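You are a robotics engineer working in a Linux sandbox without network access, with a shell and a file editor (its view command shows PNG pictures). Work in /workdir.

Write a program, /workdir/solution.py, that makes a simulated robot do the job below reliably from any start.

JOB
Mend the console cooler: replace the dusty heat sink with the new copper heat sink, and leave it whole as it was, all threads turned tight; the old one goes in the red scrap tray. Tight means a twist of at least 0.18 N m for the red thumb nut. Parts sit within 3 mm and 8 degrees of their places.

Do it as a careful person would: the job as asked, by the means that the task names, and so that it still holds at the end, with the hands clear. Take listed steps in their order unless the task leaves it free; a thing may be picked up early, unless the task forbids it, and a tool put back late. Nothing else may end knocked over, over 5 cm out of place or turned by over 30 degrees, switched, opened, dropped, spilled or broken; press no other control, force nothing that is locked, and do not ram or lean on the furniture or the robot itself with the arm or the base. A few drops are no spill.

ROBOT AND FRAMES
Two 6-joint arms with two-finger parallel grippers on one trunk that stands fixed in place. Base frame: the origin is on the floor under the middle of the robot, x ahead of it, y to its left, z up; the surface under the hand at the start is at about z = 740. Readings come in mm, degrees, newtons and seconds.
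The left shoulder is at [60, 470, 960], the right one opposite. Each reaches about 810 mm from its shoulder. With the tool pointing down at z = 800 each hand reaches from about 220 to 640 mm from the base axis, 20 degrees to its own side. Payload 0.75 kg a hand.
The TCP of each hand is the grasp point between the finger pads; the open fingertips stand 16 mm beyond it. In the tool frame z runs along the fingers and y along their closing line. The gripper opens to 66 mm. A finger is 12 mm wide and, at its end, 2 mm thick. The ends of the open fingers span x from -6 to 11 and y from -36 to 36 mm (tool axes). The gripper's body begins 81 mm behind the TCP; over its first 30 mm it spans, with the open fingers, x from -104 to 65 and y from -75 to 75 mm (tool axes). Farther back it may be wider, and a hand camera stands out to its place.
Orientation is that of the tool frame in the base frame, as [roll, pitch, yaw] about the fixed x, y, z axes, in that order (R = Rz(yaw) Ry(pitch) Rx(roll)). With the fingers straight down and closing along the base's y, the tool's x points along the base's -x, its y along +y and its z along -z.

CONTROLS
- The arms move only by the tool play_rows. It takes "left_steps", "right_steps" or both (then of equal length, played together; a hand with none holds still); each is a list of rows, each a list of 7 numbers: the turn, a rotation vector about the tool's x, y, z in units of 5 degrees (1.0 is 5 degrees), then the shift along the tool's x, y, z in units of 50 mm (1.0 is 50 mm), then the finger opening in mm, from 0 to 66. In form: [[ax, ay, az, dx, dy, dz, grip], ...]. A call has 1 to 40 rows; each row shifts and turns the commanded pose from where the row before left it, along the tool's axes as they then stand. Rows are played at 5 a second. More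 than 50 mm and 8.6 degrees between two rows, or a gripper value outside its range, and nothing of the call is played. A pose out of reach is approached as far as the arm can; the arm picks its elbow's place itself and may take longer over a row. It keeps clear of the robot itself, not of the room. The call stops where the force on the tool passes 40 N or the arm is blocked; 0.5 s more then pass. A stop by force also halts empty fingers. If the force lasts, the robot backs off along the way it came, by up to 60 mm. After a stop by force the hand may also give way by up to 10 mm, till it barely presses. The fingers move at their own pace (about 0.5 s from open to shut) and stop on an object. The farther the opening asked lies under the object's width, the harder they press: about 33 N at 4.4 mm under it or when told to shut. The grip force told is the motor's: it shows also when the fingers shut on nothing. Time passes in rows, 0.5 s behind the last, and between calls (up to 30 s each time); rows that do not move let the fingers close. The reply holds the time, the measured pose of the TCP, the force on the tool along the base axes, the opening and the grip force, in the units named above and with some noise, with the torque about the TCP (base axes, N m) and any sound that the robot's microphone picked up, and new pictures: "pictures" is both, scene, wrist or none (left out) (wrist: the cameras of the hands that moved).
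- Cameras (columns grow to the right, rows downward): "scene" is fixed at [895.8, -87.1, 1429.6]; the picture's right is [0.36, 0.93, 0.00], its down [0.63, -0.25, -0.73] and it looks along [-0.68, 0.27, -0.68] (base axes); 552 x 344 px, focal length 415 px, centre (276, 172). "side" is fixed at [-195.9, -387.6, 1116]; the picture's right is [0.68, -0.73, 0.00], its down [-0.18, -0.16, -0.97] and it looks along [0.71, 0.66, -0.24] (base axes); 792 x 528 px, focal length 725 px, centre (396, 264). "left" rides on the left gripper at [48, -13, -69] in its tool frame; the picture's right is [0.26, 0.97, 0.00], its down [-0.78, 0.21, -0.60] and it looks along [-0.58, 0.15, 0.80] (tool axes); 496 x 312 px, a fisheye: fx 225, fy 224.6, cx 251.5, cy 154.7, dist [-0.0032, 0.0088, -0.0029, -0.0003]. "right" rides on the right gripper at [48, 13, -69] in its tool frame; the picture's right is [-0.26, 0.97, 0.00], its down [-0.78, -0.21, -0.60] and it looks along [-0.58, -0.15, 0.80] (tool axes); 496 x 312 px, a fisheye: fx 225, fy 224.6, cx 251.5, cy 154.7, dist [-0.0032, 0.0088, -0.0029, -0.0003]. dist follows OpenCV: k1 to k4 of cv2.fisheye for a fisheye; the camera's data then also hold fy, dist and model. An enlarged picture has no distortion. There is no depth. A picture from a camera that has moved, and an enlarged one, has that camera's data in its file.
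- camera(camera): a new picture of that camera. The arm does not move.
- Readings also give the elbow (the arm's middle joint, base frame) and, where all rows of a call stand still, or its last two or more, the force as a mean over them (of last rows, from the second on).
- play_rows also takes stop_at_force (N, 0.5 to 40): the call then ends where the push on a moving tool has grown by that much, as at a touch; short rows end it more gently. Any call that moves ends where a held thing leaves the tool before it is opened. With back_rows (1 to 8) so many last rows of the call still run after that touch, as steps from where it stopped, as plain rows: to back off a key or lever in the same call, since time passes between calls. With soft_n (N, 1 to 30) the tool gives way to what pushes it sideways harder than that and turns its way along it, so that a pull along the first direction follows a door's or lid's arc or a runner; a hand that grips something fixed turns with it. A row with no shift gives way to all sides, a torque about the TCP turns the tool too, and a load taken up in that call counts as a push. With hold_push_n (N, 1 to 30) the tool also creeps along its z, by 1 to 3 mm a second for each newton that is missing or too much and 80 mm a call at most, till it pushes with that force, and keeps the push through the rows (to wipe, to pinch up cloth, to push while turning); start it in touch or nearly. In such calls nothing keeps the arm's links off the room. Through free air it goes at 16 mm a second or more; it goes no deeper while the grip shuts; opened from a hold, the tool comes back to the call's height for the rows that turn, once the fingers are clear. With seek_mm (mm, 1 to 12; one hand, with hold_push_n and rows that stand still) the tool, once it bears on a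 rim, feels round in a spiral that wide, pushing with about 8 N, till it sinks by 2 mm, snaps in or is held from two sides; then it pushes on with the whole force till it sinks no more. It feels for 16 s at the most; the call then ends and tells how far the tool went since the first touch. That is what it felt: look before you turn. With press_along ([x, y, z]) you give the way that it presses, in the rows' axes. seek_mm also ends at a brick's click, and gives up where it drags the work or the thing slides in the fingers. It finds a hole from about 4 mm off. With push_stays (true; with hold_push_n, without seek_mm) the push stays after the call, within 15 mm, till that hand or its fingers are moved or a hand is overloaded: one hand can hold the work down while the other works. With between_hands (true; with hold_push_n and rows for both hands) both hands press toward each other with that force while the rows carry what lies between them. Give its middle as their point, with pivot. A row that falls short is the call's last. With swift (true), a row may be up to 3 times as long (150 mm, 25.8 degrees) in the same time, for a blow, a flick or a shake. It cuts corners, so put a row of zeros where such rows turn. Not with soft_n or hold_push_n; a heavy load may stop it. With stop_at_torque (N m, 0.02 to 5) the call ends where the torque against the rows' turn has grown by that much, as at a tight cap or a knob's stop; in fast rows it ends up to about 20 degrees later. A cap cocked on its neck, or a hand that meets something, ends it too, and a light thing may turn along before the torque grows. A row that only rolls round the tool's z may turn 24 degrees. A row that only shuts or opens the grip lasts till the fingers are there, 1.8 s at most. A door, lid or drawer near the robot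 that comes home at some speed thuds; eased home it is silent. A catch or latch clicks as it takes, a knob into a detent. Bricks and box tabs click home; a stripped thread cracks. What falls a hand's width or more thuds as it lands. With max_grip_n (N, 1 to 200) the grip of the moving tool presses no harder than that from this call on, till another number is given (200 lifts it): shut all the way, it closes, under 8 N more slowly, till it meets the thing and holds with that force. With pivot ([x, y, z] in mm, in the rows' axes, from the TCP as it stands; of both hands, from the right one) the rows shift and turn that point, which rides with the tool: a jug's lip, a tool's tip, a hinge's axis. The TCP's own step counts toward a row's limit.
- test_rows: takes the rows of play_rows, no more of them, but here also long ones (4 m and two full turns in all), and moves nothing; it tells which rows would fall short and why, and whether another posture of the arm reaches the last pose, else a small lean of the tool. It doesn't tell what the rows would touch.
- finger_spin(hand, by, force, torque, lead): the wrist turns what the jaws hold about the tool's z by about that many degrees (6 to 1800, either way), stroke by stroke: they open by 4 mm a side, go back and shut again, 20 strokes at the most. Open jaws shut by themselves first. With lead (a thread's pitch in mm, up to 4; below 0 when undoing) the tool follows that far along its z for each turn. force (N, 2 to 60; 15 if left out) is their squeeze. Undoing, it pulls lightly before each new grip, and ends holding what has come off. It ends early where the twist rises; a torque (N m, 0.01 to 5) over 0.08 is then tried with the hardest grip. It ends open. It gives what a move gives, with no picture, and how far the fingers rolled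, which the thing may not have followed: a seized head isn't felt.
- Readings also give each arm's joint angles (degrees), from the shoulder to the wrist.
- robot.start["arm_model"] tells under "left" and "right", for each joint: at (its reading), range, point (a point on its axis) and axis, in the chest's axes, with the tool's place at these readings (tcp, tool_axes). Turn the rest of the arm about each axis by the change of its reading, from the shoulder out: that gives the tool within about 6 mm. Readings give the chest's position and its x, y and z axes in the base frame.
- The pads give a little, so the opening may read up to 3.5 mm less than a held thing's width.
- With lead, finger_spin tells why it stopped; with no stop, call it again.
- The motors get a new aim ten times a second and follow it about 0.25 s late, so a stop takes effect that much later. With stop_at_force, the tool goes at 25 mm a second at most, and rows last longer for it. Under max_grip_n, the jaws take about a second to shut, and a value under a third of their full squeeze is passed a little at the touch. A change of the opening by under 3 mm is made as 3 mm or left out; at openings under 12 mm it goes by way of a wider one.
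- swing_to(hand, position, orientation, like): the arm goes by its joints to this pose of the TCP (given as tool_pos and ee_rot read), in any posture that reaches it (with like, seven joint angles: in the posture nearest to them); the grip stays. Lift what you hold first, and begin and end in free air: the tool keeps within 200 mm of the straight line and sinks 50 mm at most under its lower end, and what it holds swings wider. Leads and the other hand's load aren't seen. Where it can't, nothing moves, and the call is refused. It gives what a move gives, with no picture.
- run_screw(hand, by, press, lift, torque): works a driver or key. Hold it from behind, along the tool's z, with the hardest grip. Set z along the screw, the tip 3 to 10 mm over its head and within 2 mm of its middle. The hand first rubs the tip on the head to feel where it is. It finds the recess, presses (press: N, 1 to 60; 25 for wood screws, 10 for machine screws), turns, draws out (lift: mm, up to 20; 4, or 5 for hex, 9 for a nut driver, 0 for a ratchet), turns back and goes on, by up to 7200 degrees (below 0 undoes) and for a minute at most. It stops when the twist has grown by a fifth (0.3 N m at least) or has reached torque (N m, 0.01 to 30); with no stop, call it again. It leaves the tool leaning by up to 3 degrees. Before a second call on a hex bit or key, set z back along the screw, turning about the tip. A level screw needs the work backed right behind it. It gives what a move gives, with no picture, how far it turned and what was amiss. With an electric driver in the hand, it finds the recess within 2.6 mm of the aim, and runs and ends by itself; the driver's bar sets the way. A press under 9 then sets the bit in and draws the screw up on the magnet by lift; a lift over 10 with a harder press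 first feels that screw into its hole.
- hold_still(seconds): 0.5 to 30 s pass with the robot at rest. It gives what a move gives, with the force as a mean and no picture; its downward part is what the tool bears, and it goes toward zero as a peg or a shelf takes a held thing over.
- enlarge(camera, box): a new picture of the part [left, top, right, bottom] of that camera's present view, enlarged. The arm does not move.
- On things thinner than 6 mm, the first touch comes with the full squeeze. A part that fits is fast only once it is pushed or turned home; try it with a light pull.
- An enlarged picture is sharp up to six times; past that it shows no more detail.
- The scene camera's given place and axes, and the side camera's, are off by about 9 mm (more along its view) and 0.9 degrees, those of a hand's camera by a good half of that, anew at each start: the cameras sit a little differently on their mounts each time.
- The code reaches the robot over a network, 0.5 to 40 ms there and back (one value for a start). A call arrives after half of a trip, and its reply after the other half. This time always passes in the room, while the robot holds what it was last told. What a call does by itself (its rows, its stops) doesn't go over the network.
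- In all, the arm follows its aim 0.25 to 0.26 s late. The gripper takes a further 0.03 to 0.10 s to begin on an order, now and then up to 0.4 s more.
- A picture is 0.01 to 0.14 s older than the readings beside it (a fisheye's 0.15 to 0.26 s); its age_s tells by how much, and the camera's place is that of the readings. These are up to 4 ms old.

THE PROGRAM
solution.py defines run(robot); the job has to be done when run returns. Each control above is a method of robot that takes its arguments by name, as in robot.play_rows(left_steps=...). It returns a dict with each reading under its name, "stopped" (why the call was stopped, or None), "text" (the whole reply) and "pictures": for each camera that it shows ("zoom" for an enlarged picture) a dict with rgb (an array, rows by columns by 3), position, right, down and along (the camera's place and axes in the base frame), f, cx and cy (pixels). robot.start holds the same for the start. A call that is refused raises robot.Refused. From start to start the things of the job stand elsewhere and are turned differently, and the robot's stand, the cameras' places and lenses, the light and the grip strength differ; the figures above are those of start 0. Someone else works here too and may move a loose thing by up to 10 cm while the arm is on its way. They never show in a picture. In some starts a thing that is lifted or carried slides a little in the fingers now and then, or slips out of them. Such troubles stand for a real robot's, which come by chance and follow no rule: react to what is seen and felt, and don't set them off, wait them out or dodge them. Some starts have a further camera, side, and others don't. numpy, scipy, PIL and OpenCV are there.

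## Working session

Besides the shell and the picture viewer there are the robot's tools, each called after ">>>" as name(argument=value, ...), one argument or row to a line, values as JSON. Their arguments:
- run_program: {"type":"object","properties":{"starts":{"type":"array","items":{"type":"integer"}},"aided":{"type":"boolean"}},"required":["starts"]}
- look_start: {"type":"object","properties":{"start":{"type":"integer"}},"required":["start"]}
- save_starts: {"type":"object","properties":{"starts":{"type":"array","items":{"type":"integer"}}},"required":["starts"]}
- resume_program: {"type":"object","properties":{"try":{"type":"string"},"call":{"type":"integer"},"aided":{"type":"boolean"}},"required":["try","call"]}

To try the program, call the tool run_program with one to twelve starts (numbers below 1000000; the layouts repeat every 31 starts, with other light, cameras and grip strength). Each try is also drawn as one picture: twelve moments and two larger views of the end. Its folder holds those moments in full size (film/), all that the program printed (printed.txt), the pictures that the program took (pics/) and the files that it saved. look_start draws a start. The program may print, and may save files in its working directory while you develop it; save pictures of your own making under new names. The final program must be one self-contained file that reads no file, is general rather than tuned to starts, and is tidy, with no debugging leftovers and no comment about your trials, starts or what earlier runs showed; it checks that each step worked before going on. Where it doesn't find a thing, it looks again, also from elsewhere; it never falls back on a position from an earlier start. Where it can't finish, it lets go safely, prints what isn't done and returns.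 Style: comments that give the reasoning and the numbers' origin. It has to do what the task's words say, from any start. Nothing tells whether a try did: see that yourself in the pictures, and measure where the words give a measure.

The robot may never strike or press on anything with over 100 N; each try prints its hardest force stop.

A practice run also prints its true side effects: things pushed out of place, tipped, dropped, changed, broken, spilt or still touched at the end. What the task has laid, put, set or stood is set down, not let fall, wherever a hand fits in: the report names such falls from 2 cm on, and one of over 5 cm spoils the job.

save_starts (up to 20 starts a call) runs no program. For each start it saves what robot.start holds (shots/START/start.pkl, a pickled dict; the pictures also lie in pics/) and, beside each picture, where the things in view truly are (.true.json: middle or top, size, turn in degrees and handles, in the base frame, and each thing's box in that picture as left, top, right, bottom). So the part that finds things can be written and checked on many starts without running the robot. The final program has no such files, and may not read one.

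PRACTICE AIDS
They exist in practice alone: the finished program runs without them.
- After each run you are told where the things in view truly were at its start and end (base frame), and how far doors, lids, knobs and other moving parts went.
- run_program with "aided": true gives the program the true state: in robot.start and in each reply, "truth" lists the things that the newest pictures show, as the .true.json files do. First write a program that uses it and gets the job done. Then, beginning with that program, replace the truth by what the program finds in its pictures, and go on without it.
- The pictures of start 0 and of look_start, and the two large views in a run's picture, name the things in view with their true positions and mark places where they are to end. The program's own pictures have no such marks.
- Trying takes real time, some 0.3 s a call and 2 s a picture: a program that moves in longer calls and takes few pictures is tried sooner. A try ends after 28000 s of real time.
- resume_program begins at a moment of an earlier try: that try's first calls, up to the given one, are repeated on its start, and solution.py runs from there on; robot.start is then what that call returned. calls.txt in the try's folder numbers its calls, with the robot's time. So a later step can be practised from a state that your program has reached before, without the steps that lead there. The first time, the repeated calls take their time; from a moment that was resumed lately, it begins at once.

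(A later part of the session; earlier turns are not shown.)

```bash
cd /workdir/dev; cat p9_job.py
```

```text
# ---------------------------------------------------------------------------
# The job
# ---------------------------------------------------------------------------

CARRY = BOARD + 122         # a carried part's foot passes over the nuts on their studs
GRIP = 20                   # N: firm for parts of a few hundred grams, and harmless to the fins
HARDEST = 200               # this limit leaves the grip its full force
END_ROLL = 166              # a stroke on a nut runs from one such roll to the other
PITCH = 1.0                 # of the studs' thread
SHARE = 50                  # degrees for one nut before the other's turn: 0.14 mm of the bar's tilt
TIGHT = 0.28                # N m: 0.18 are asked for, and the wrist's measure is off by up to 0.06


class Job(Planner):

    # --- feeling the way down ---

    def lower(self, T, heights, behind=4):
        """Goes down through the heights over the pose. Where it bears, it tells how high it is.

        Each stage starts from the measured pose, which keeps the hand on its line. Bearing on
        something, the hand stays behind its aim and the force grows by about 3 N a millimetre.
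        """
        arm = self.arm
        for height in heights:
            step = np.clip(norm(raised(T, height)[:3, 3] - arm.tool[:3, 3]) / 2, 1.5, 4)
            done = arm.move(raised(T, height), step=step, free=False)
            self.check_held()
            over = arm.tool[2, 3] - T[2, 3]
            if not done or over - height + (arm.push - 3) / 3 > behind:
                arm.play([arm.slack()])
                return over
        return None

    def centre(self, T, within):
        """Brings the hand to the pose and leaves it slack there. The joints stick and jump, which
        leaves any move 1 or 2 mm off by chance; so it is repeated, asking a little less each time."""
        def is_there(ease):
            off = (inv(T) @ self.arm.tool)[:3, 3]
            return norm(off[:2]) < within + ease and abs(off[2]) < 1.5 + ease

        for ease in np.arange(0, 2, 0.1):
            if is_there(ease) and self.arm.play([self.arm.slack()]) and is_there(ease + 0.5):
                return
            self.go(T, step=4)
        raise Trouble('the hand does not get to its place')

    def check_held(self):
        """Raises Lost if the fingers no longer hold the part."""
        thing = self.held
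        if thing and abs(self.arm.opening + 0.7 - thing.size[1]) > 2.5:
            thing.T, self.held = self.arm.tool @ self.in_hand, None
            raise Lost(thing)

    def go(self, *poses, **options):
        try:
            super().go(*poses, **options)
        finally:
            self.check_held()

    def look_in_hand(self):
        """A picture past the held part, or None if that does not show."""
        view = self.arm.picture((100, 0, 400, 300))
        self.check_held()
        return view if self.see_held(view) else None

    # --- picking up and putting down ---

    def take(self, thing, grasp):
        arm = self.arm
        arm.grip = OPEN
        self.travel(thing.T @ shift(z=50) @ grasp, CARRY + 19)
        for height, spread in ((50, 6.0), (18, 2.0)):
            if height < 50:
                arm.grip = opening_for(thing)
                self.go(thing.T @ shift(z=height) @ grasp, step=10)
            if not thing.seated:
                self.see(thing, spread)
            elif height < 50:
                self.look_at_console()
            if not self.can_hold(arm, thing, thing.T, grasp, self.least_room, 0):
                raise Trouble(f'the {thing.name} cannot be gripped as planned')
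        for height in (10, 5):
            self.go(thing.T @ shift(z=height) @ grasp, step=4)
        if self.lower(thing.T @ grasp, (2, 0)) is not None:
            raise Lost(thing)
        self.centre(thing.T @ grasp, 1.5)
        arm.play([arm.slack(), 0, 0], max_grip_n=GRIP)
        self.held, self.in_hand = thing, inv(grasp)
        self.check_held()
        self.lift(thing)

    def lift(self, thing):
        """Lifts the part just gripped off whatever it sits on; the first millimetres are felt."""
        arm, start = self.arm, self.arm.tool
        on_stud, inside = thing.seated and thing in self.nuts, self.in_console(thing.T)
        thing.seated = thing.askew = False
        for height in (3, 7, 11):
            self.go(raised(start, height), step=2, free=False)
            # Friction alone reads 7 N at most; a console that hangs on a nut, 10 N and more.
            if on_stud and arm.push < -9 and arm.tool[2, 3] < start[2, 3] + height - 4:
                self.go(start, step=2, free=False)
                self.release()
                thing.T, thing.seated = raised(self.console.T @ thing.seat, THREAD - 1), True
                raise Trouble(f'the {thing.name} is still on its thread')
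        if inside and thing in self.nuts and self.rise_of(thing) < -40:
            # Fallen on the circuit board, it may lie under the collar's wing, which is 20 mm wide.
            y = (inv(self.console.T) @ thing.T)[1, 3]
            start = shift(*np.sign(y) * max(28 - abs(y), 0) * self.console.T[:3, 1]) @ start
            self.go(raised(start, 11), step=4, free=False)
        for height in np.arange(22, inside * thing.entry + 30, 15):
            self.go(raised(start, height), step=4, free=False)

    def carry(self, place, height):
        T = raised(place @ inv(self.in_hand), height)
        self.travel(T, CARRY + T[2, 3] - height - place[2, 3])

    def release(self):
        arm, thing = self.arm, self.held
        thing.T, self.held = arm.tool @ self.in_hand, None
        arm.play([opening_for(thing)])
        self.go(raised(arm.tool, 25), step=6)

    def lay(self, thing, place):
        """Sets the held thing down on the ground or in the tray. The last 45 mm are felt, since
        something as tall as a heat sink may have been put there."""
        in_tray = inv(self.tray.T) @ place
        self.carry(place, 60)
        self.look_in_hand()         # if it does not show, it is set down as it was last seen
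        if norm(in_tray[:2, 3]) < 40:
            self.see(self.tray, 6.0)
            place = self.tray.T @ in_tray
        T = next((place @ grasp for arm, grasp in self.held_grasps()
                  if self.can_hold(arm, thing, place, grasp, self.least_room, 0)), None)
        if T is None:
            raise Trouble(f'the {thing.name} cannot be set down as planned')
        self.go(raised(T, 45), step=8)
        # At full reach, friction alone holds the hand back by up to 6 mm in such long stages.
        over = self.lower(T, range(37, 4, -8), 8) or self.lower(T, range(2, -11, -3))
        if over is None or over > 6:
            self.strike_off(thing, place)
            raise Trouble(f'the {thing.name} did not land where the ground should be')
        self.release()

    def seat(self, thing, place):
        """Puts the held part into the console, and tells whether it went in.

        Part and console are measured in one picture, so most errors of the hand cancel. Chamfers
        and pointed pins take up 1.5 mm. If the part still bears on a rim, it is lifted and tried
        again, later a little to each side.
        """
        in_console, rest = inv(self.console.T) @ place, THREAD * (thing in self.nuts)
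        self.carry(place, thing.entry + 14)
        for aside in ((0, 0), (0, 0), (1.2, 0), (-1.2, 0), (0, 1.2), (0, -1.2)):
            view = self.look_in_hand()
            if view is None:
                break
            self.see_console(view)
            place = self.console.T @ shift(*aside) @ in_console
            T = place @ inv(self.in_hand)
            if not self.can_hold(self.arm, thing, place, inv(self.in_hand), self.least_room, 0):
                break
            for height in (9, 6, 4, 3.5, 3, 3, 3):
                self.go(raised(T, thing.entry + height), step=3)
                miss = apply(self.arm.tool @ self.in_hand, thing.marks) - apply(place, thing.marks)
                if height <= 4 and np.abs(miss[:, :2]).max() < 0.6:
                    break
            entering = thing.entry + np.arange(1, -8, -2)
            over = self.lower(T, [*entering[entering > rest + 4], *np.arange(entering[-1] - 6, rest + 4, -6),
                                  *(rest + np.arange(3, -8, -2))])
            if over is not None and abs(over - rest) < 2.5:
                self.release()
                return True
            self.go(raised(T, thing.entry + 12), step=4, free=False)
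        return False

    def note_seat(self, thing, rise=0.0):
        """Notes whether the part, as last seen, is in its seat, which then tells its pose better.

        One that has missed lies higher by its entry, at one of its marks at least. A nut may
        stand anywhere on its thread; the rise expected holds unless it is clearly elsewhere.
        """
        seat = self.console.T @ thing.seat
        turned = yaw_of(inv(seat) @ thing.T)
        seat = seat @ rot_z(turned - wrap(turned, thing.period))
        if thing in self.nuts:
            seen = np.clip(self.rise_of(thing), 0, THREAD)
            seat = raised(seat, rise if abs(seen - rise) < 2 else seen)
        miss = apply(thing.T, thing.marks) - apply(seat, thing.marks)
        thing.seated = (np.linalg.norm(miss[:, :2], axis=1).max() < 3 and miss[:, 2].min() > -5
                        and miss[:, 2].max() < np.clip(thing.entry / 4, 2.2, 5))
        thing.askew = not thing.seated
        if thing.seated:
            thing.T = seat
        return thing.seated

    def shows_in_seat(self, thing, rise=0.0):
        """Looks at the console, and tells whether the part sits in it, about rise over its seat."""
        view = self.look_at_console()
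        seat = raised(self.console.T @ thing.seat, rise)
        turned = yaw_of(inv(seat) @ thing.T)
        fit = self.fit(view, thing, [seat @ rot_z(turned - wrap(turned, thing.period))],
                       thing.sigma(2, 2, 2))
        if fit.share > thing.least:
            thing.T = fit.T
            return self.note_seat(thing, rise)
        return False

    def move_once(self, thing, goals):
        """One pick and place towards one of the poses that goals() lists, or else to a free spot.
        Tells whether the thing has arrived."""
        arm, grasp, place, last = self.plan(thing, goals and goals())
        if arm is not self.arm:
            self.use(arm)       # its calibration shifts what is noted, so the plan is made anew
            return False
        if not self.held:
            self.take(thing, grasp)
        if not self.in_console(place):
            self.lay(thing, place)
            return last and (goals is None or self.check_in_tray(thing))
        place = min(goals(), key=lambda goal: norm(six(inv(place) @ goal)))
        if not self.seat(thing, place):
            self.lay(thing, self.plan(thing, None)[2])      # a new grasp may suit better
        elif not self.shows_in_seat(thing, THREAD * (thing in self.nuts)):
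            raise Lost(thing)
        return thing.seated

    def fit_part(self, part):
        return part.seated or self.move_once(part, lambda: self.seats(part))

    def check_in_tray(self, thing, spread=2.5):
        self.see(self.tray, spread)
        self.see(thing, spread)
        off = (inv(self.tray.T) @ thing.T)[:3, 3]
        return np.abs(off[:2]).max() < 30 and off[2] < 10 and tilt_of(thing.T) < 8

    # --- when something goes wrong ---

    def persist(self, attempt, *details):
        """Repeats the attempt till it tells that it has worked, and recovers from its troubles."""
        trouble = None
        for _ in range(10):
            try:
                if trouble:
                    print('Trying again:', trouble)
                    self.recover(trouble)
                trouble = None
                if attempt(*details):
                    return
            except Trouble as new:
                trouble = new
        raise trouble or Trouble('ten attempts did not do it')

    def back_off(self):
        """Draws the hand up, clear of everything. Fingers that hold no part let go first."""
        arm = self.arm
        if not self.held and arm.grip == 0:
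            arm.play([min(arm.opening + 12, OPEN)])
        if arm.tool[2, 3] < CARRY + 19:
            self.go(raised(arm.tool, 25), step=4, free=False)
            self.go(raised(arm.tool, max(CARRY + 19 - arm.tool[2, 3], 0)), step=10)

    def recover(self, trouble):
        self.back_off()
        if not isinstance(trouble, Lost):
            return
        thing = trouble.thing
        if not self.held:
            self.arm.grip = OPEN
        if thing.seat is None:
            return self.find(thing)
        if self.in_console(thing.T):
            self.look_down_on(self.console.T[:3, 3], BOARD + 190)
            if self.shows_in_seat(thing, np.clip(self.rise_of(thing), 0, THREAD) * (thing in self.nuts)):
                return
        thing.seated, thing.askew = False, True
        self.find(thing)
        self.note_seat(thing)

    def clear_away(self):
        """Sets down what is held, if that can be done, and clears the hands away."""
        for last in (self.back_off, lambda: self.held and self.persist(self.move_once, self.held, None),
                     lambda: self.go_home(self.arm)):
            try:
                last()
            except (Trouble, self.robot.Refused) as trouble:
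                print('While letting go:', trouble)

    # --- the thumb nuts ---

    def spin_pose(self, arm, nut, roll):
        """The grasp for turning a nut. At the end of its reach the hand leans a little; the round
        nut then rolls between the pads as in a universal joint. The open fingertips, 20 mm off the
        axis, dip by 0.35 mm a degree, so the hand stays that much higher over the bar."""
        head = apply(nut.T, (0, 0, 9))
        for lean in range(13):
            T = leaned(nut.T @ grasp_of(nut, 0, 0) @ shift(0.5), head, SHOULDER[arm.side], lean)
            T = raised(T, 0.35 * lean)
            if all(arm.reaches(raised(arm.rolled(T, 0), height), 2) for height in (0, 25)):
                return arm.rolled(T, roll), lean
        return None, np.inf

    def rise_of(self, nut):
        """How far the nut is taken to stand over its seat."""
        return (inv(self.console.T @ nut.seat) @ nut.T)[2, 3]

    def see_nut(self, nut, turned):
        """Notes the nut's rise after a turn. The count of the turns tells it better than a picture,
        which is off by up to 1.5 mm; but the picture shows a nut that has stayed far behind."""
        rise = self.rise_of(nut) - turned / 360 * PITCH
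        view = self.look_at_console()
        seat = self.console.T @ nut.seat
        fit = self.fit(view, nut, [raised(seat, min(rise, THREAD))], (1, 1, 2, 0.3, 0.3, 1))
        if fit.share < nut.least:
            raise Lost(nut)
        seen = (inv(seat) @ fit.T)[2, 3] + 0.45     # against the shaded side, it fits that much low
        behind = max(np.sign(turned) * (seen - min(rise, THREAD)) - 1.5, 0)
        nut.T = raised(seat, min(rise + 0.6 * np.sign(turned) * behind, THREAD))
        return seen

    def come_to(self, nut, roll):
        def strain(arm):
            """Leaning counts most; in the last 30 mm of its reach an arm also moves coarsely."""
            T, lean = self.spin_pose(arm, nut, 0)
            return 2 + lean if lean else max(norm(wrist_of(arm.side, T)) + 30 - arm.reach, 0) / 15

        self.use(min(self.arms, key=lambda arm: strain(arm) + 0.5 * (arm is not self.arm)))
        T, _ = self.spin_pose(self.arm, nut, roll)
        if T is None:
            raise Trouble(f'the {nut.name} is out of reach')
        self.arm.grip = opening_for(nut)
        self.travel(raised(T, 25), CARRY + 19)
        self.look_at_console()
        for height in (14, 7, 3):
            self.go(raised(self.spin_pose(self.arm, nut, roll)[0], height), step=4)

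    def grip_nut(self, nut, force):
        self.arm.play([self.arm.slack(), 0, 0], max_grip_n=force)
        if abs(self.arm.opening + 0.7 - nut.size[1]) > 2.5:
            raise Trouble(f'the fingers missed the {nut.name}')

    def stroke(self, nut, by, force):
        """One turn of the wrist on the nut; by > 0 does it up. The hand is centred anew each time,
        since a nut that is held off the axis creeps out of the pads."""
        arm, start = self.arm, -np.sign(by) * END_ROLL
        self.centre(self.spin_pose(arm, nut, start)[0], 0.9)
        self.grip_nut(nut, force)
        done = arm.play(arm.rolls(start, start + by))
        turned = arm.read_q[5] - start
        if not done:        # the nut is noted as low as it may be, for it may have become tight
            nut.T = raised(nut.T, -min(max(turned, by) / 360 * PITCH, self.rise_of(nut)))
            raise Trouble(f'the fingers slid off the {nut.name}')
        arm.play([opening_for(nut) - 5, *arm.rolls(arm.read_q[5], start)])
        self.see_nut(nut, turned)

    def undo(self, nut):
        """Turns the nut till it rests on the stud's tip. Only breaking it loose takes force."""
        self.come_to(nut, END_ROLL)
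        for _ in range(12):
            rise = self.rise_of(nut)
            self.stroke(nut, -2 * END_ROLL, HARDEST if rise < 0.5 else 12)
            if rise > THREAD - 0.7:         # that stroke ended well past the thread's end
                return self.go(raised(self.arm.tool, 20), step=6)
        raise Trouble(f'the {nut.name} does not come off')

    def remove_nut(self, nut):
        if nut.seated and self.rise_of(nut) < THREAD - 0.1:
            self.undo(nut)
        return self.move_once(nut, None)

    def run_down(self, nut):
        """Turns the nut down till it just clears the bar. The bar rocks on the fan like a see-saw,
        so neither nut may press on it before the other is there too. The last half turn is felt,
        since a fast stroke on a tight nut would drag the console."""
        self.come_to(nut, -END_ROLL)
        for _ in range(12):
            left = 360 * self.rise_of(nut) / PITCH
            if left < 220:
                self.twist_up(nut, left, TIGHT / 2)
                return True
            self.stroke(nut, min(left - 180, 2 * END_ROLL), 12)
        nut.seated = False      # it has not caught, so it is lifted and put on anew
        raise Trouble(f'the {nut.name} does not go down its thread')

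    def replace_nut(self, nut):
        if not nut.seated:
            if not self.fit_part(nut):
                return False
            nut.T = raised(self.console.T @ nut.seat, THREAD)
        return self.run_down(nut)

    def twist_up(self, nut, by, enough):
        """Does the nut up in steps, by so many degrees at most; tells whether it took enough twist.

        On the nut's corners the pads slip at 0.2 N m; on the next flats they hold 0.4. A hand that
        slips for long rolls off the nut sideways, so it lets go when it has strayed 2.5 mm.
        """
        arm = self.arm
        self.centre(self.spin_pose(arm, nut, -END_ROLL)[0], 0.9)
        friction = 0.0
        for _ in range(3):
            arm.play([arm.aim @ rot_z(3), arm.grip])
            friction += arm.twist / 3
        self.grip_nut(nut, HARDEST)
        start, roll, twist = arm.tool, arm.read_q[5], 0.0
        while (twist < enough and arm.read_q[5] - roll < by and arm.opening > nut.size[1] - 2.5
               and abs((inv(arm.tool) @ start)[0, 3]) < 2.5):
            # The twist grows by 0.01 N m a degree, on a tight nut by 0.03, so it ends little too high.
            loose = twist < 0.08 and arm.read_q[5] - roll > 3
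            if not arm.play([arm.aim @ rot_z(12 if loose else 5), 0, 0]):
                raise Trouble(f'the fingers slid off the {nut.name}')
            twist = arm.twist - friction
        arm.play([opening_for(nut) - 5])
        nut.T = self.console.T @ nut.seat
        if abs(self.see_nut(nut, 0)) > 2:
            raise Trouble(f'the {nut.name} is stuck above the bar')
        self.go(raised(arm.tool, 20), step=6)
        return twist >= enough

    def tighten(self):
        """The nuts in turn, so that the bar stays level, till both have been found tight and the
        first of them again after that."""
        tight = 0
        for nut in 10 * self.nuts[::-1]:
            self.come_to(nut, -END_ROLL)
            tight = tight + 1 if self.twist_up(nut, SHARE, TIGHT) else 0
            if tight == 3:
                return True
        raise Trouble('the thumb nuts do not get tight')

    # --- the whole job ---

    def keep_spots(self):
        """The largest parts choose first, lest the small ones break up the room."""
        for part in (self.collar, self.dusty, self.bar, self.fan, *self.nuts):
            spots = self.free_spots(part)
            part.spot = next(self.parking(self.arm, part, grasp_of(part, 0, 0), spots), None)

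    def look_round(self):
        self.survey()
        self.keep_spots()
        return True

    def scrap(self):
        return self.move_once(self.dusty, self.tray_places)

    def check_scrap(self):
        """Someone may have moved the tray or the old sink meanwhile."""
        if not self.held:
            self.look_down_on(self.tray.T[:3, 3])
            if self.check_in_tray(self.dusty, 6.0):
                return True
        return self.scrap()

    def steps(self):
        """(words, method, its arguments) of each step. The leaflet gives the order of the parts."""
        covers = (self.bar, self.fan, self.collar)
        return [('look the workplace over', self.look_round),
                *((f'take off the {nut.name}', self.remove_nut, nut) for nut in self.nuts),
                *((f'take off the {part.name}', self.move_once, part, None) for part in covers),
                ('put the dusty heat sink in the tray', self.scrap),
                *((f'fit the {part.name}', self.fit_part, part) for part in (self.copper, *covers[::-1])),
                *((f'screw on the {nut.name}', self.replace_nut, nut) for nut in self.nuts),
                ('tighten the thumb nuts', self.tighten),
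                ('check the scrap tray', self.check_scrap)]
```

```bash
cd /workdir/dev; cat p0_head.py p5_kin.py p6_arm.py; grep -n "def stand_shape" -A32 p3_models.py; grep -n "def leaflet_shape" -A22 p3_models.py; grep -n "def hand_shape" -B2 -A25 p3_models.py
```

```text
"""Mends the console cooler: the dusty heat sink goes to the scrap tray, the copper one in its place.

The cooler is a stack on two threaded studs: heat sink, air collar, fan, clamp bar and two thumb
nuts. It is taken down from the top, each part is laid on a bare spot, and it is built up again.

Seeing   Each thing has a model of its edges, which is fitted to enlarged pictures of the hand's
         camera. A held part and the console are measured in the same picture.
Moving   The joints' zeros and the camera's place on the hand are found from views of the console.
         Each joint's aim leads by its friction, and the last millimetres are felt.
Checking Every grip is checked by the opening, every fit by its depth and by a picture, and the nuts
         by their twist. A step that fails is tried again after a new look.
"""
import functools
import itertools

import numpy as np
import cv2
from numpy.linalg import inv
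from scipy import ndimage
from scipy.optimize import least_squares
from scipy.spatial import ConvexHull
from scipy.spatial.transform import Rotation



# ---------------------------------------------------------------------------
# The arms' geometry (lengths and ranges as robot.start["arm_model"] gives them)
# ---------------------------------------------------------------------------

SHOULDER = {'left': np.array([60.0, 470.0, 960.0]), 'right': np.array([60.0, -470.0, 960.0])}
UPPER_ARM, ELBOW_OFFSET, FOREARM, HAND = 300.0, 59.55, 300.0, 199.7


def forward(side, q):
    """Tool pose for azimuth, shoulder, elbow, forearm roll, wrist pitch and tool roll."""
    T = shift(*SHOULDER[side]) @ rot_z(q[0]) @ rot_y(q[1]) @ shift(ELBOW_OFFSET, 0, UPPER_ARM)
    T = T @ rot_y(q[2] - 90) @ shift(FOREARM) @ rot_x(q[3]) @ rot_y(q[4]) @ rot_x(q[5])
    return T @ shift(HAND) @ rot_y(90)


def wrist_of(side, T):
    return T[..., :3, 3] - HAND * T[..., :3, 2] - SHOULDER[side]


def joints(side, T):
    """The joint angles, elbow up, that give the tool pose T."""
    wrist = wrist_of(side, T)
    upper, span = np.hypot(ELBOW_OFFSET, UPPER_ARM), norm(wrist)

    def angle(a, b, opposite):
        return np.degrees(np.arccos(np.clip((a * a + b * b - opposite ** 2) / (2 * a * b), -1, 1)))

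    crank = np.degrees(np.arctan2(ELBOW_OFFSET, UPPER_ARM))
    azimuth = np.degrees(np.arctan2(wrist[1], wrist[0]))
    shoulder = np.degrees(np.arccos(wrist[2] / span)) - angle(span, upper, FOREARM) - crank
    elbow = 180 - angle(upper, FOREARM, span) + crank
    rest = inv(rot_z(azimuth) @ rot_y(shoulder + elbow - 90)) @ T @ rot_y(-90)
    return np.array([azimuth, shoulder, elbow,
                     *Rotation.from_matrix(rest[:3, :3]).as_euler('XYX', degrees=True)])


def between(A, B, share):
    """The pose that share of the way from A to B."""
    T = A @ pose(turn=share * turn_of(inv(A) @ B))
    T[:3, 3] = A[:3, 3] + share * (B[:3, 3] - A[:3, 3])
    return T


# ---------------------------------------------------------------------------
# One arm: moving it exactly in spite of friction and of wrong joint zeros
# ---------------------------------------------------------------------------

# Friction lets each joint trail its aim. Reading minus aim, in degrees, while the joint turns
# up (first row) and down (second row), as measured; each arm refines its own copy as it goes.
LAG = np.array([[-0.15, 0.3, 0.0, -0.15, -0.25, -0.25],
                [0.15, 1.8, 0.6, 0.15, 0.25, 0.25]])
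OPEN = 66.0
# The joints' ranges. Wrist pitch is kept over 12 degrees: near 0 the two rolls line up and race.
LOWEST = np.array([-170, -100, 5, -150, 12, -169])
HIGHEST = np.array([170, 69.5, 170, 150, 123, 169])
STRAIGHTEST = 33.0          # the elbow's angle at full reach; the robot stops it at 31


def reach_of(elbow_zero):
    return norm(wrist_of('left', forward('left', (0, 0, STRAIGHTEST + elbow_zero, 0, 0, 0))))


class Trouble(Exception):
    """A step that did not work."""


class Lost(Trouble):
    """A thing is not where it should be."""

    def __init__(self, thing):
        super().__init__(f'the {thing.name} is not where it was')
        self.thing = thing


class Arm:
    def __init__(self, robot, side):
        self.robot, self.side = robot, side
        self.zeros = np.zeros(6)            # true joint angles minus read ones
        self.reach = reach_of(0.0)          # how far the wrist gets from the shoulder
        self.lag = LAG.copy()
        self.grip = OPEN
        self.calibrated = False
        self.take(robot.start)
        self.aim = self.slack()             # the commanded pose, from which the next row starts
        self.lens = View(robot.start['pictures'][side])
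        self.mount = inv(self.read) @ self.lens.told

    def take(self, reply):
        self.reply = reply
        self.read = shift(*reply[self.side + '_tool_pos'])
        self.read[:3, :3] = Rotation.from_euler(
            'xyz', reply[self.side + '_ee_rot'], degrees=True).as_matrix()
        self.read_q = joints(self.side, self.read)
        self.opening = reply[self.side + '_opening']
        if reply.get('stopped'):            # the robot then takes its reading as the aim
            self.aim = self.read.copy()

    @property
    def tool(self):
        return forward(self.side, self.read_q + self.zeros)

    @property
    def camera(self):
        return self.tool @ self.mount

    @property
    def push(self):
        """The upward force on the tool. Friction alone gives about 3 N while it sinks."""
        return self.reply[self.side + '_force'][2]

    @property
    def twist(self):
        """The torque against a rising roll, friction included.

        The last joint gives way by a degree for 0.14 N m. That and the torque reading are each
        off by about 0.04 N m, so their mean is taken.
        """
        return (0.14 * (joints(self.side, self.aim)[5] - self.read_q[5])
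                - self.read[:3, 2] @ self.reply[self.side + '_wrist_torque']) / 2

    def near(self, poses, spare=0.0):
        """Whether a pose, or each of many, is near enough to leave spare mm of reach."""
        return np.linalg.norm(wrist_of(self.side, poses), axis=-1) < self.reach - spare

    def reaches(self, T, spare=0.0):
        """Whether the pose can be taken, with spare mm of reach and degrees of roll left."""
        if not self.near(T, spare):
            return False
        q = joints(self.side, T) - self.zeros
        return (q > LOWEST).all() and (q < HIGHEST).all() and abs(q[5]) < HIGHEST[5] - spare

    def rolled(self, T, roll):
        """The pose turned about its z, so that the last joint reads roll."""
        return T @ rot_z(roll + self.zeros[5] - joints(self.side, T)[5])

    def within_reach(self, T):
        """The pose, drawn level towards the shoulder if it lies too far out."""
        x, y, z = wrist_of(self.side, T)
        excess = max(0.0, 1 - np.sqrt(self.reach ** 2 - z * z) / np.hypot(x, y))
        return shift(-excess * x, -excess * y) @ T

    def play(self, aims, **options):
        """Plays rows through the aims: poses, or numbers that set the grip. True if all ran."""
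        rows = []
        for aim in aims:
            if np.isscalar(aim):
                self.grip = float(aim)
                rows.append([0.0] * 6 + [self.grip])
                continue
            start, whole = self.aim, six(inv(self.aim) @ aim)
            pure_roll = norm(whole[:5]) < 1e-6
            count = int(max(norm(whole[:3]) / 49, norm(whole[3:]) / (23.9 if pure_roll else 8.5))) + 1
            for k in range(count):
                stage = between(start, aim, (k + 1) / count)
                step, self.aim = six(inv(self.aim) @ stage), stage
                rows.append([*(step[3:] / 5).tolist(), *(step[:3] / 50).tolist(), self.grip])
        for k in range(0, len(rows), 40):
            self.take(self.robot.play_rows(**{self.side + '_steps': rows[k:k + 40]}, **options))
            if self.reply['stopped']:
                return False
        return True

    def move(self, *poses, step=30.0, free=True, **options):
        """Moves the true tool along straight lines through the poses, step mm a row.

        Each joint's aim leads by its lag, so that the tool itself keeps to the line. A move
        through free air tells what the lags are.
        """
        here, q = self.tool, self.read_q
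        lag = q - joints(self.side, self.aim)
        aims, run = [], np.zeros(6)
        for T in map(self.within_reach, poses):
            # The tool's roll goes by its joint, which cannot pass its stop.
            q0, q1 = joints(self.side, here), joints(self.side, T)
            count = int(max(norm(T[:3, 3] - here[:3, 3]) / step,
                            np.abs(q1 - q0).max() / min(7.0, step))) + 1
            for share in np.arange(1, count + 1) / count:
                stage = between(here @ rot_z(-q0[5]), T @ rot_z(-q1[5]), share)
                wanted = joints(self.side, self.within_reach(stage))
                wanted[5] = q0[5] + share * (q1[5] - q0[5])
                change = wanted - self.zeros - q
                q = q + change
                run = np.where(run * change > 0, run + change, change)
                lag = np.where(np.abs(run) < 0.03, lag, np.where(run > 0, *self.lag))
                aims.append(forward(self.side, q - lag))
            here = T
        done = self.play(aims, **options)
        miss = np.where(np.abs(run) < 0.03, 0, self.read_q - q)
        if done and np.abs(miss).max() > 3:     # more than any lag: the robot has cut the aim short
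            self.settle()
            return False
        if done and free:       # sag shifts both lags of a joint, friction only the one in use
            self.lag += miss * np.where([run > 0, run < 0], 0.5, 0.3)
            self.lag = np.clip(self.lag, LAG - 1, LAG + 1)
        return done

    def rolls(self, start, end, step=23.8):
        """Aims that turn the last joint alone from one reading to the other."""
        base = self.aim @ rot_z(-joints(self.side, self.aim)[5])
        return [base @ rot_z(angle)
                for angle in np.linspace(start, end, int(abs(end - start) / step) + 2)[1:]]

    def slack(self):
        """The aim that leaves each joint in the middle of its friction, pressing on nothing."""
        return forward(self.side, self.read_q - self.lag.mean(0))

    def settle(self):
        """Sets the commanded pose anew, without moving. No reading tells that pose, and rows only
        add to it, so the noted one drifts; but a swing states it outright."""
        T = self.slack()
        try:
            reply = self.robot.swing_to(
                hand=self.side, position=T[:3, 3].tolist(), like=self.reply[self.side + '_joint angles'],
                orientation=Rotation.from_matrix(T[:3, :3]).as_euler('xyz', degrees=True).tolist())
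        except self.robot.Refused:
            return
        self.aim = T
        self.take(reply)

    def picture(self, box=None):
        """A picture of the hand's camera, enlarged to the box. Its pose is the calibrated one."""
        # A picture is up to 0.26 s older than the readings, so the arm has to be at rest.
        self.take(self.robot.hold_still(seconds=0.5))
        if box is None:
            view = View(self.robot.camera(camera=self.side)['pictures'][self.side])
        else:
            view = View(self.robot.enlarge(camera=self.side, box=list(box))['pictures']['zoom'])
        view.pose = self.camera
        return view
138:def stand_shape(margin):
139-    """The robot's own stand: a slab that may overhang the table, and the arms' feet on it."""
140-    s = Shape(10.0)
141-    s.box(rect(0, 0, 384 + 2 * margin, 1200 + 2 * margin), 770 - margin, 833 + margin)
142-    for y in (-470, 470):
143-        s.box(ngon(60, y, 100 + margin), 833, 930 + margin)
144-    return s
145-
146-
147-def leaflet_shape(margin):
148-    """The leaflet on its prop, leaning back from the middle of its foot, with a margin at its ends."""
149-    s, ends = Shape(10.0), (-210 - margin, 210 + margin)
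150-    s.solid([(x, y, z) for x in ends for y, z in ((0, 0), (195, 0), (175, 265))])
151-    for x in ends:
152-        s.line((x, 0, 0), (x, 175, 265))
153-    return s
154-
155-
156-class Thing:
157-    """Something on the table, and what is known of its place.
158-
159-    size:   of its bounding box; the fingers close along its y.
160-    colour: of its top, as log(red / green), log(blue / green) and log(brightness).
161-    period: the turn about z after which it looks the same.
162-    tips:   the fingertips' height over its foot. They stay clear of the part beneath, though the
163-            hand be 3 mm low; on a heat sink the camera then clears the studs.
164-    seat:   its place in the console.
165-    marks:  the points of it that have to meet their mates: holes, or corners.
166-    entry:  how far over the seat these first meet.
167-    alike:  moves after which most of its edges still match, so that a fit may lock on there.
168-    """
169-
170-    def __init__(self, name, shape, size, colour, period, tips=0.0, seat=None, marks=(), entry=0.0,
147:def leaflet_shape(margin):
148-    """The leaflet on its prop, leaning back from the middle of its foot, with a margin at its ends."""
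149-    s, ends = Shape(10.0), (-210 - margin, 210 + margin)
150-    s.solid([(x, y, z) for x in ends for y, z in ((0, 0), (195, 0), (175, 265))])
151-    for x in ends:
152-        s.line((x, 0, 0), (x, 175, 265))
153-    return s
154-
155-
156-class Thing:
157-    """Something on the table, and what is known of its place.
158-
159-    size:   of its bounding box; the fingers close along its y.
160-    colour: of its top, as log(red / green), log(blue / green) and log(brightness).
161-    period: the turn about z after which it looks the same.
162-    tips:   the fingertips' height over its foot. They stay clear of the part beneath, though the
163-            hand be 3 mm low; on a heat sink the camera then clears the studs.
164-    seat:   its place in the console.
165-    marks:  the points of it that have to meet their mates: holes, or corners.
166-    entry:  how far over the seat these first meet.
167-    alike:  moves after which most of its edges still match, so that a fit may lock on there.
168-    """
169-
128-
129-@functools.lru_cache
130:def hand_shape(opening, lens):
131-    """All of the hand that could touch something: fingers, body (as given) and camera."""
132-    s = fingers_shape(opening)
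133-    s.block(rect(-19.5, 0, 169, 150), -200, -81)
134-    s.block(rect(lens[0], lens[1], 44, 44), -81, lens[2] + 6)
135-    return s
136-
137-
138-def stand_shape(margin):
139-    """The robot's own stand: a slab that may overhang the table, and the arms' feet on it."""
140-    s = Shape(10.0)
141-    s.box(rect(0, 0, 384 + 2 * margin, 1200 + 2 * margin), 770 - margin, 833 + margin)
142-    for y in (-470, 470):
143-        s.box(ngon(60, y, 100 + margin), 833, 930 + margin)
144-    return s
145-
146-
147-def leaflet_shape(margin):
148-    """The leaflet on its prop, leaning back from the middle of its foot, with a margin at its ends."""
149-    s, ends = Shape(10.0), (-210 - margin, 210 + margin)
150-    s.solid([(x, y, z) for x in ends for y, z in ((0, 0), (195, 0), (175, 265))])
151-    for x in ends:
152-        s.line((x, 0, 0), (x, 175, 265))
153-    return s
154-
155-
```

```bash
cd /workdir/dev; cat bm.py; cat g22.py; cat off.py; cat tr.py; ls ../runs | grep 049; cat p2_shape.py
```

```text
"bm.py runs: bare maps with the leaflet as noted (green) and true (red), spots (blue)"
from off import *
ims=[]
for run in sys.argv[1:]:
    dd=sorted(glob.glob('/workdir/runs/'+run+'*'))[0]; S=pickle.load(open(dd+'/states.pkl','rb')); s=S['take off the first thumb nut'][1]
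    im=cv2.cvtColor((s['bare']*200).astype(np.uint8),cv2.COLOR_GRAY2BGR); B=inv(s['things'][0][0])
    def poly(T,pts,col):
        p=apply(B@T,pts)[:,:2]; cv2.polylines(im,[np.int32((p-(-450,-120))/2)],True,col,1)
    poly(s['leaflet'],[(-215,0,0),(215,0,0),(215,195,0),(-215,195,0)],(0,255,0))
    L=pickle.load(open(dd+'/log.pkl','rb'))['log']
    for l in L[:60]:
        t=l['out'].get('truth') or []; t=t['things'] if isinstance(t,dict) else t
        x=[x for x in t if 'leaflet' in x['name']]
        if x: poly(pose(x[0]['centre'],(0,0,x[0]['yaw']))@shift(0,-96),[(-215,0,0),(215,0,0),(215,195,0),(-215,195,0)],(0,0,255)); break
    for t,v in zip(make_things(),s['things']):
        c=[(*c,0) for c in rect(0,0,*t.size[:2])]
        if v[2] is not None: poly(v[2],c,(255,100,0))
        if not v[1]: poly(v[0],c,(0,200,255))
    im=im[::-1].copy(); cv2.putText(im,run,(4,14),0,.45,(0,255,255),1,cv2.LINE_AA); ims.append(im)
grid(ims,3)
"offline: plans for all layouts, with the bare map drawn from the truth"
from v import *
from truth import *
import time
for f in ('p6_arm.py','p7_eyes.py','p8_plan.py'): exec(compile(open(f).read(),f,'exec'))
class R: pass
def world(s):
    T=truth(s); r=R(); r.start=start(s); W=Planner(r)
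    def P(n,z): t=T[n][0]; return pose((*t['centre'][:2],z),(0,0,t['yaw']))
    W.board.T=P('beige job board',740); W.place(W.console,P('clamp bar',752)); W.tray.T=P('red scrap tray',752); W.copper.T=P('copper heat sink',752)
    cu=T['copper heat sink'][0]
    if cu['tilt']>3: W.copper.T=shift(*cu['centre'])@rot_z(yaw_of(W.board.T))@rot_x(-cu['tilt'])@rot_z(cu['yaw']-yaw_of(W.board.T))@shift(z=-16)
    W.leaflet=(P('console cooler leaflet',740) if 'console cooler leaflet' in T else W.board.T@shift(0,290))@shift(0,-96)
    x,y=np.meshgrid(W.xs,W.ys); p=apply(W.board.T,np.stack([x,y,0*x],-1)); l=apply(inv(W.leaflet),p)
    edge=np.abs(np.maximum(np.abs(x)-310,np.abs(y)-120))<6
    W.bare=~edge&(p[...,0]>200)&~((l[...,1]>-5)&(np.abs(l[...,0])<225))&(x<420)
    for t,m in ((W.console,12),(W.tray,12),(W.copper,14)): W.bare&=~(np.abs(apply(inv(t.T),p)[...,:2])<t.size[:2]/2+m).all(-1)
    W.arm=min(W.arms,key=lambda a:norm(SHOULDER[a.side]-W.console.T[:3,3])); W.arm.calibrated=True
    for a in W.arms: a.mount[:3,3]=(46,a.mount[1,3],-60)
    return W
def show(W,t,goals):
    out=''
    for k in range(3):
        try: arm,g,P,fin=W.plan(t,goals() if goals else None)
        except Trouble: return out+'FAIL'
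        lean=180-tilt_of(g); b=apply(inv(W.board.T),P[:3,3]); 
        out+='%s%d'%(arm.side[0],round(lean))+('' if goals and fin else '(%d,%d)'%(b[0],b[1]))+('' if fin else '>')
        if min(*W.gaps(arm,t.T@g,t),*W.gaps(arm,P@g,t))<2: out+='!'
        t.T=P; t.seated=False; W.arm=arm; arm.calibrated=True
        if fin: return out
    return out+"LOOP"
if __name__=='__main__':
  for s in map(int,sys.argv[1:] or range(31)):
    W=world(s); t0=time.time(); o=[]
    for t in (W.collar,W.dusty,W.bar,W.fan,*W.nuts):
        try: t.spot=next(W.parking(W.arm,t,grasp_of(t,0,0),W.free_spots(t)))
        except StopIteration: o.append('nospot '+t.name)
    for t in (*W.nuts,W.bar,W.fan,W.collar): o.append(show(W,t,None))
    o.append('| tray '+show(W,W.dusty,W.tray_places)); W.dusty.spot=None
    o.append('| cu '+show(W,W.copper,lambda:W.seats(W.copper))+' |')
    for t in (W.collar,W.fan,W.bar,*W.nuts): o.append(show(W,t,lambda:W.seats(t)))
    print(s,' '.join(o),'%.0fs'%(time.time()-t0),flush=True)
"offline replay of logged pictures"
from sv import *
for f in ('p6_arm.py','p7_eyes.py','p8_plan.py','p9_job.py'): exec(compile(open(f).read(),f,'exec'))
class R: pass
_c={}
def replay(run,k):
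    if run not in _c:
        _c.clear(); dd=sorted(glob.glob('/workdir/runs/'+run+'*'))[0]; _c[run]=(load(run),pickle.load(open(dd+'/states.pkl','rb')))
    d,S=_c[run]; r=R(); r.start=pickle.load(open('/workdir/shots/0/start.pkl','rb')); W=Job(r)
    call=d['pics'][k][0]; st=[v for n,v in S.items() if n!='pics' and v[0]<=call]
    if st:
        s=st[-1][1]
        for t,v in zip(W.things,s['things']): t.T,t.seated,t.spot=v
    f=[f for f in d['fits'] if f['pic']==k]; W.arm=W.arms[1]
    view=View(pic(d,k))
    if f:
        W.arm.mount,W.arm.opening,view.pose=f[0]['mount'],f[0]['opening'],f[0]['pose']; W.arm.calibrated=bool(st)
        for x in f:
            if x['name']=='console' and st: W.place(W.console,view.pose@x['T'])
    return W,view,f
def truth_at(run,k):
    d=_c[run][0]; L=d['log']; n=d['pics'][k][0]
    for l in L[:n][::-1]:
        t=l['out'].get('truth')
        if t: return t['things'] if isinstance(t,dict) else t
def replay2(run,k):
    "any hand picture, with the state of the step's start"
    W,view,f=replay(run,k); d,S=_c[run]; n=d['pics'][k][0]; L=d['log']; side=L[n-1]['args']['camera']
    s=[v for m,v in S.items() if m!='pics' and v[0]<=n][-1][1]; nxt=[v for m,v in S.items() if m!='pics' and v[0]>n]
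    for j,(a,v) in enumerate(zip(W.arms,s['arms'])):
        if not v[5] and nxt: v=nxt[0][1]['arms'][j]
        a.zeros,a.mount,a.lag,a.aim,a.grip,a.calibrated=v
    W.leaflet=s['leaflet']; W.bare=s['bare']
    if side in('left','right'):
        W.arm=W.arms[side=='right']; W.arm.take([l for l in L[:n] if side+'_ee_rot' in l['out']][-1]['out']); view.pose=W.arm.camera
    else: view.pose=view.told
    return W,view
"tr.py run from to: calls with readings"
from off import *
d=load(sys.argv[1]); L=d['log']; dd=sorted(glob.glob('/workdir/runs/'+sys.argv[1]+'*'))[0]; S=pickle.load(open(dd+'/states.pkl','rb'))
a,b=int(sys.argv[2]),int(sys.argv[3]); st=[v for n,v in S.items() if n!='pics' and v[0]<=b][-1][1]; side='left'
for i in range(a-1,b):
    l=L[i]; o=l['out']
    if l['call']!='play_rows': print(i+1,l['call']); continue
    side='left' if 'left_steps' in l['args'] else 'right'; rows=np.array(l['args'][side+'_steps']); z=st['arms'][side=='right'][0]
    q=joints(side,reading(o,side)); T=forward(side,q+z)
    print(i+1,side[0],len(rows),'sum',(rows[:,3:6].sum(0)*50).round(1),(rows[:,:3].sum(0)*5).round(1),'g',rows[-1,6],'| at',T[:3,3].round(1),'q',q.round(1),'F',o[side+'_force'],'w%.0f'%norm(wrist_of(side,reading(o,side))),o[side+'_opening'],(o['stopped'] or '')[:40])
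049_start156
049_start158
049_start160
049_start161
049_start162
049_start163
049_start165
049_start168
049_start172
049_start173
049_start180
049_start185

# ---------------------------------------------------------------------------
# Shapes: the edges that a camera can see, and the solids that hide them
# ---------------------------------------------------------------------------

class Shape:
    """A rigid thing: sample points on its edges, and its convex solids."""

    def __init__(self, spacing):
        self.spacing = spacing
        self.points = np.zeros((0, 3))
        self.tangents = np.zeros((0, 3))
        self.solids = []        # (outward normals, offsets) of convex bodies
        self.corners = np.zeros((0, 3))
        self.posts = []         # upright cylinders: their outline depends on the view

    def _add(self, points, tangents):
        self.points = np.vstack([self.points, points])
        self.tangents = np.vstack([self.tangents, tangents])

    def line(self, a, b):
        a, b = np.array(a, float), np.array(b, float)
        count = max(1, round(norm(b - a) / self.spacing))
        along = (np.arange(count)[:, None] + 0.5) / count
        self._add(a + along * (b - a), np.tile((b - a) / norm(b - a), (count, 1)))

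    def outline(self, corners, z):
        for a, b in zip(corners, np.roll(corners, -1, axis=0)):
            self.line((*a, z), (*b, z))

    def circle(self, x, y, z, radius):
        count = max(10, round(2 * np.pi * radius / self.spacing))
        a = (np.arange(count) + 0.5) * 2 * np.pi / count
        self._add(np.c_[x + radius * np.cos(a), y + radius * np.sin(a), np.full(count, z)],
                  np.c_[-np.sin(a), np.cos(a), np.zeros(count)])

    def prism(self, corners, low, high):
        """All edges of an upright prism."""
        self.outline(corners, low)
        self.outline(corners, high)
        for corner in corners:
            self.line((*corner, low), (*corner, high))

    def solid(self, corners):
        planes = np.unique(np.round(ConvexHull(corners).equations, 5), axis=0)
        self.solids.append((planes[:, :3], planes[:, 3]))
        self.corners = np.vstack([self.corners, corners])

    def block(self, corners, low, high):
        self.solid([(*c, z) for c in corners for z in (low, high)])

    def box(self, corners, low, high):
        self.prism(corners, low, high)
        self.block(corners, low, high)

    def walls(self, outer, inner, high):
        for k in range(len(outer)):
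            self.block([outer[k - 1], outer[k], inner[k], inner[k - 1]], 0, high)

    def post(self, x, y, radius, low, high):
        self.block(ngon(x, y, radius), low, high)
        self.posts.append((x, y, radius, low, high))

    def edges_from(self, eye):
        """Edge points and tangents, with the posts' outlines as seen from eye."""
        sides = Shape(self.spacing)
        for x, y, radius, low, high in self.posts:
            dx, dy = eye[0] - x, eye[1] - y
            if np.hypot(dx, dy) > 2 * radius:
                for sign in (1, -1):
                    a = np.arctan2(dy, dx) + sign * np.arccos(radius / np.hypot(dx, dy))
                    foot = (x + radius * np.cos(a), y + radius * np.sin(a))
                    sides.line((*foot, low), (*foot, high))
        return np.vstack([self.points, sides.points]), np.vstack([self.tangents, sides.tangents])

    def hides(self, eye, points, grow):
        """Which of the points (own frame) lie behind the solids, these grown by grow."""
        hidden = np.zeros(len(points), bool)
        for normals, offsets in self.solids:
            at_point = points @ normals.T + offsets - grow
            at_eye = normals @ eye + offsets - grow
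            with np.errstate(divide='ignore', invalid='ignore'):
                crossing = at_point / (at_point - at_eye)
            enter = np.where(at_point > 0, np.where(at_eye < 0, crossing, 2), 0).max(1)
            leave = np.where((at_point <= 0) & (at_eye > 0), crossing, 1).min(1)
            hidden |= enter < leave
        return hidden

    def probes(self):
        """Points all over the finished shape, with which it is tested against another."""
        return np.vstack([self.edges_from((1000, 0, 0))[0][::2], self.corners])

    def distance(self, points):
        """About how far the nearest of the points (own frame) lies outside the solids."""
        return min((points @ normals.T + offsets).max(1).min() for normals, offsets in self.solids)


def rect(x, y, size_x, size_y):
    return np.array([(x + i * size_x / 2, y + j * size_y / 2)
                     for i, j in ((-1, -1), (1, -1), (1, 1), (-1, 1))])


def square(size):
    return rect(0, 0, size, size)


def ngon(x, y, radius, count=12):
    a = np.arange(count) * 2 * np.pi / count
    return np.c_[x + radius * np.cos(a), y + radius * np.sin(a)]
```

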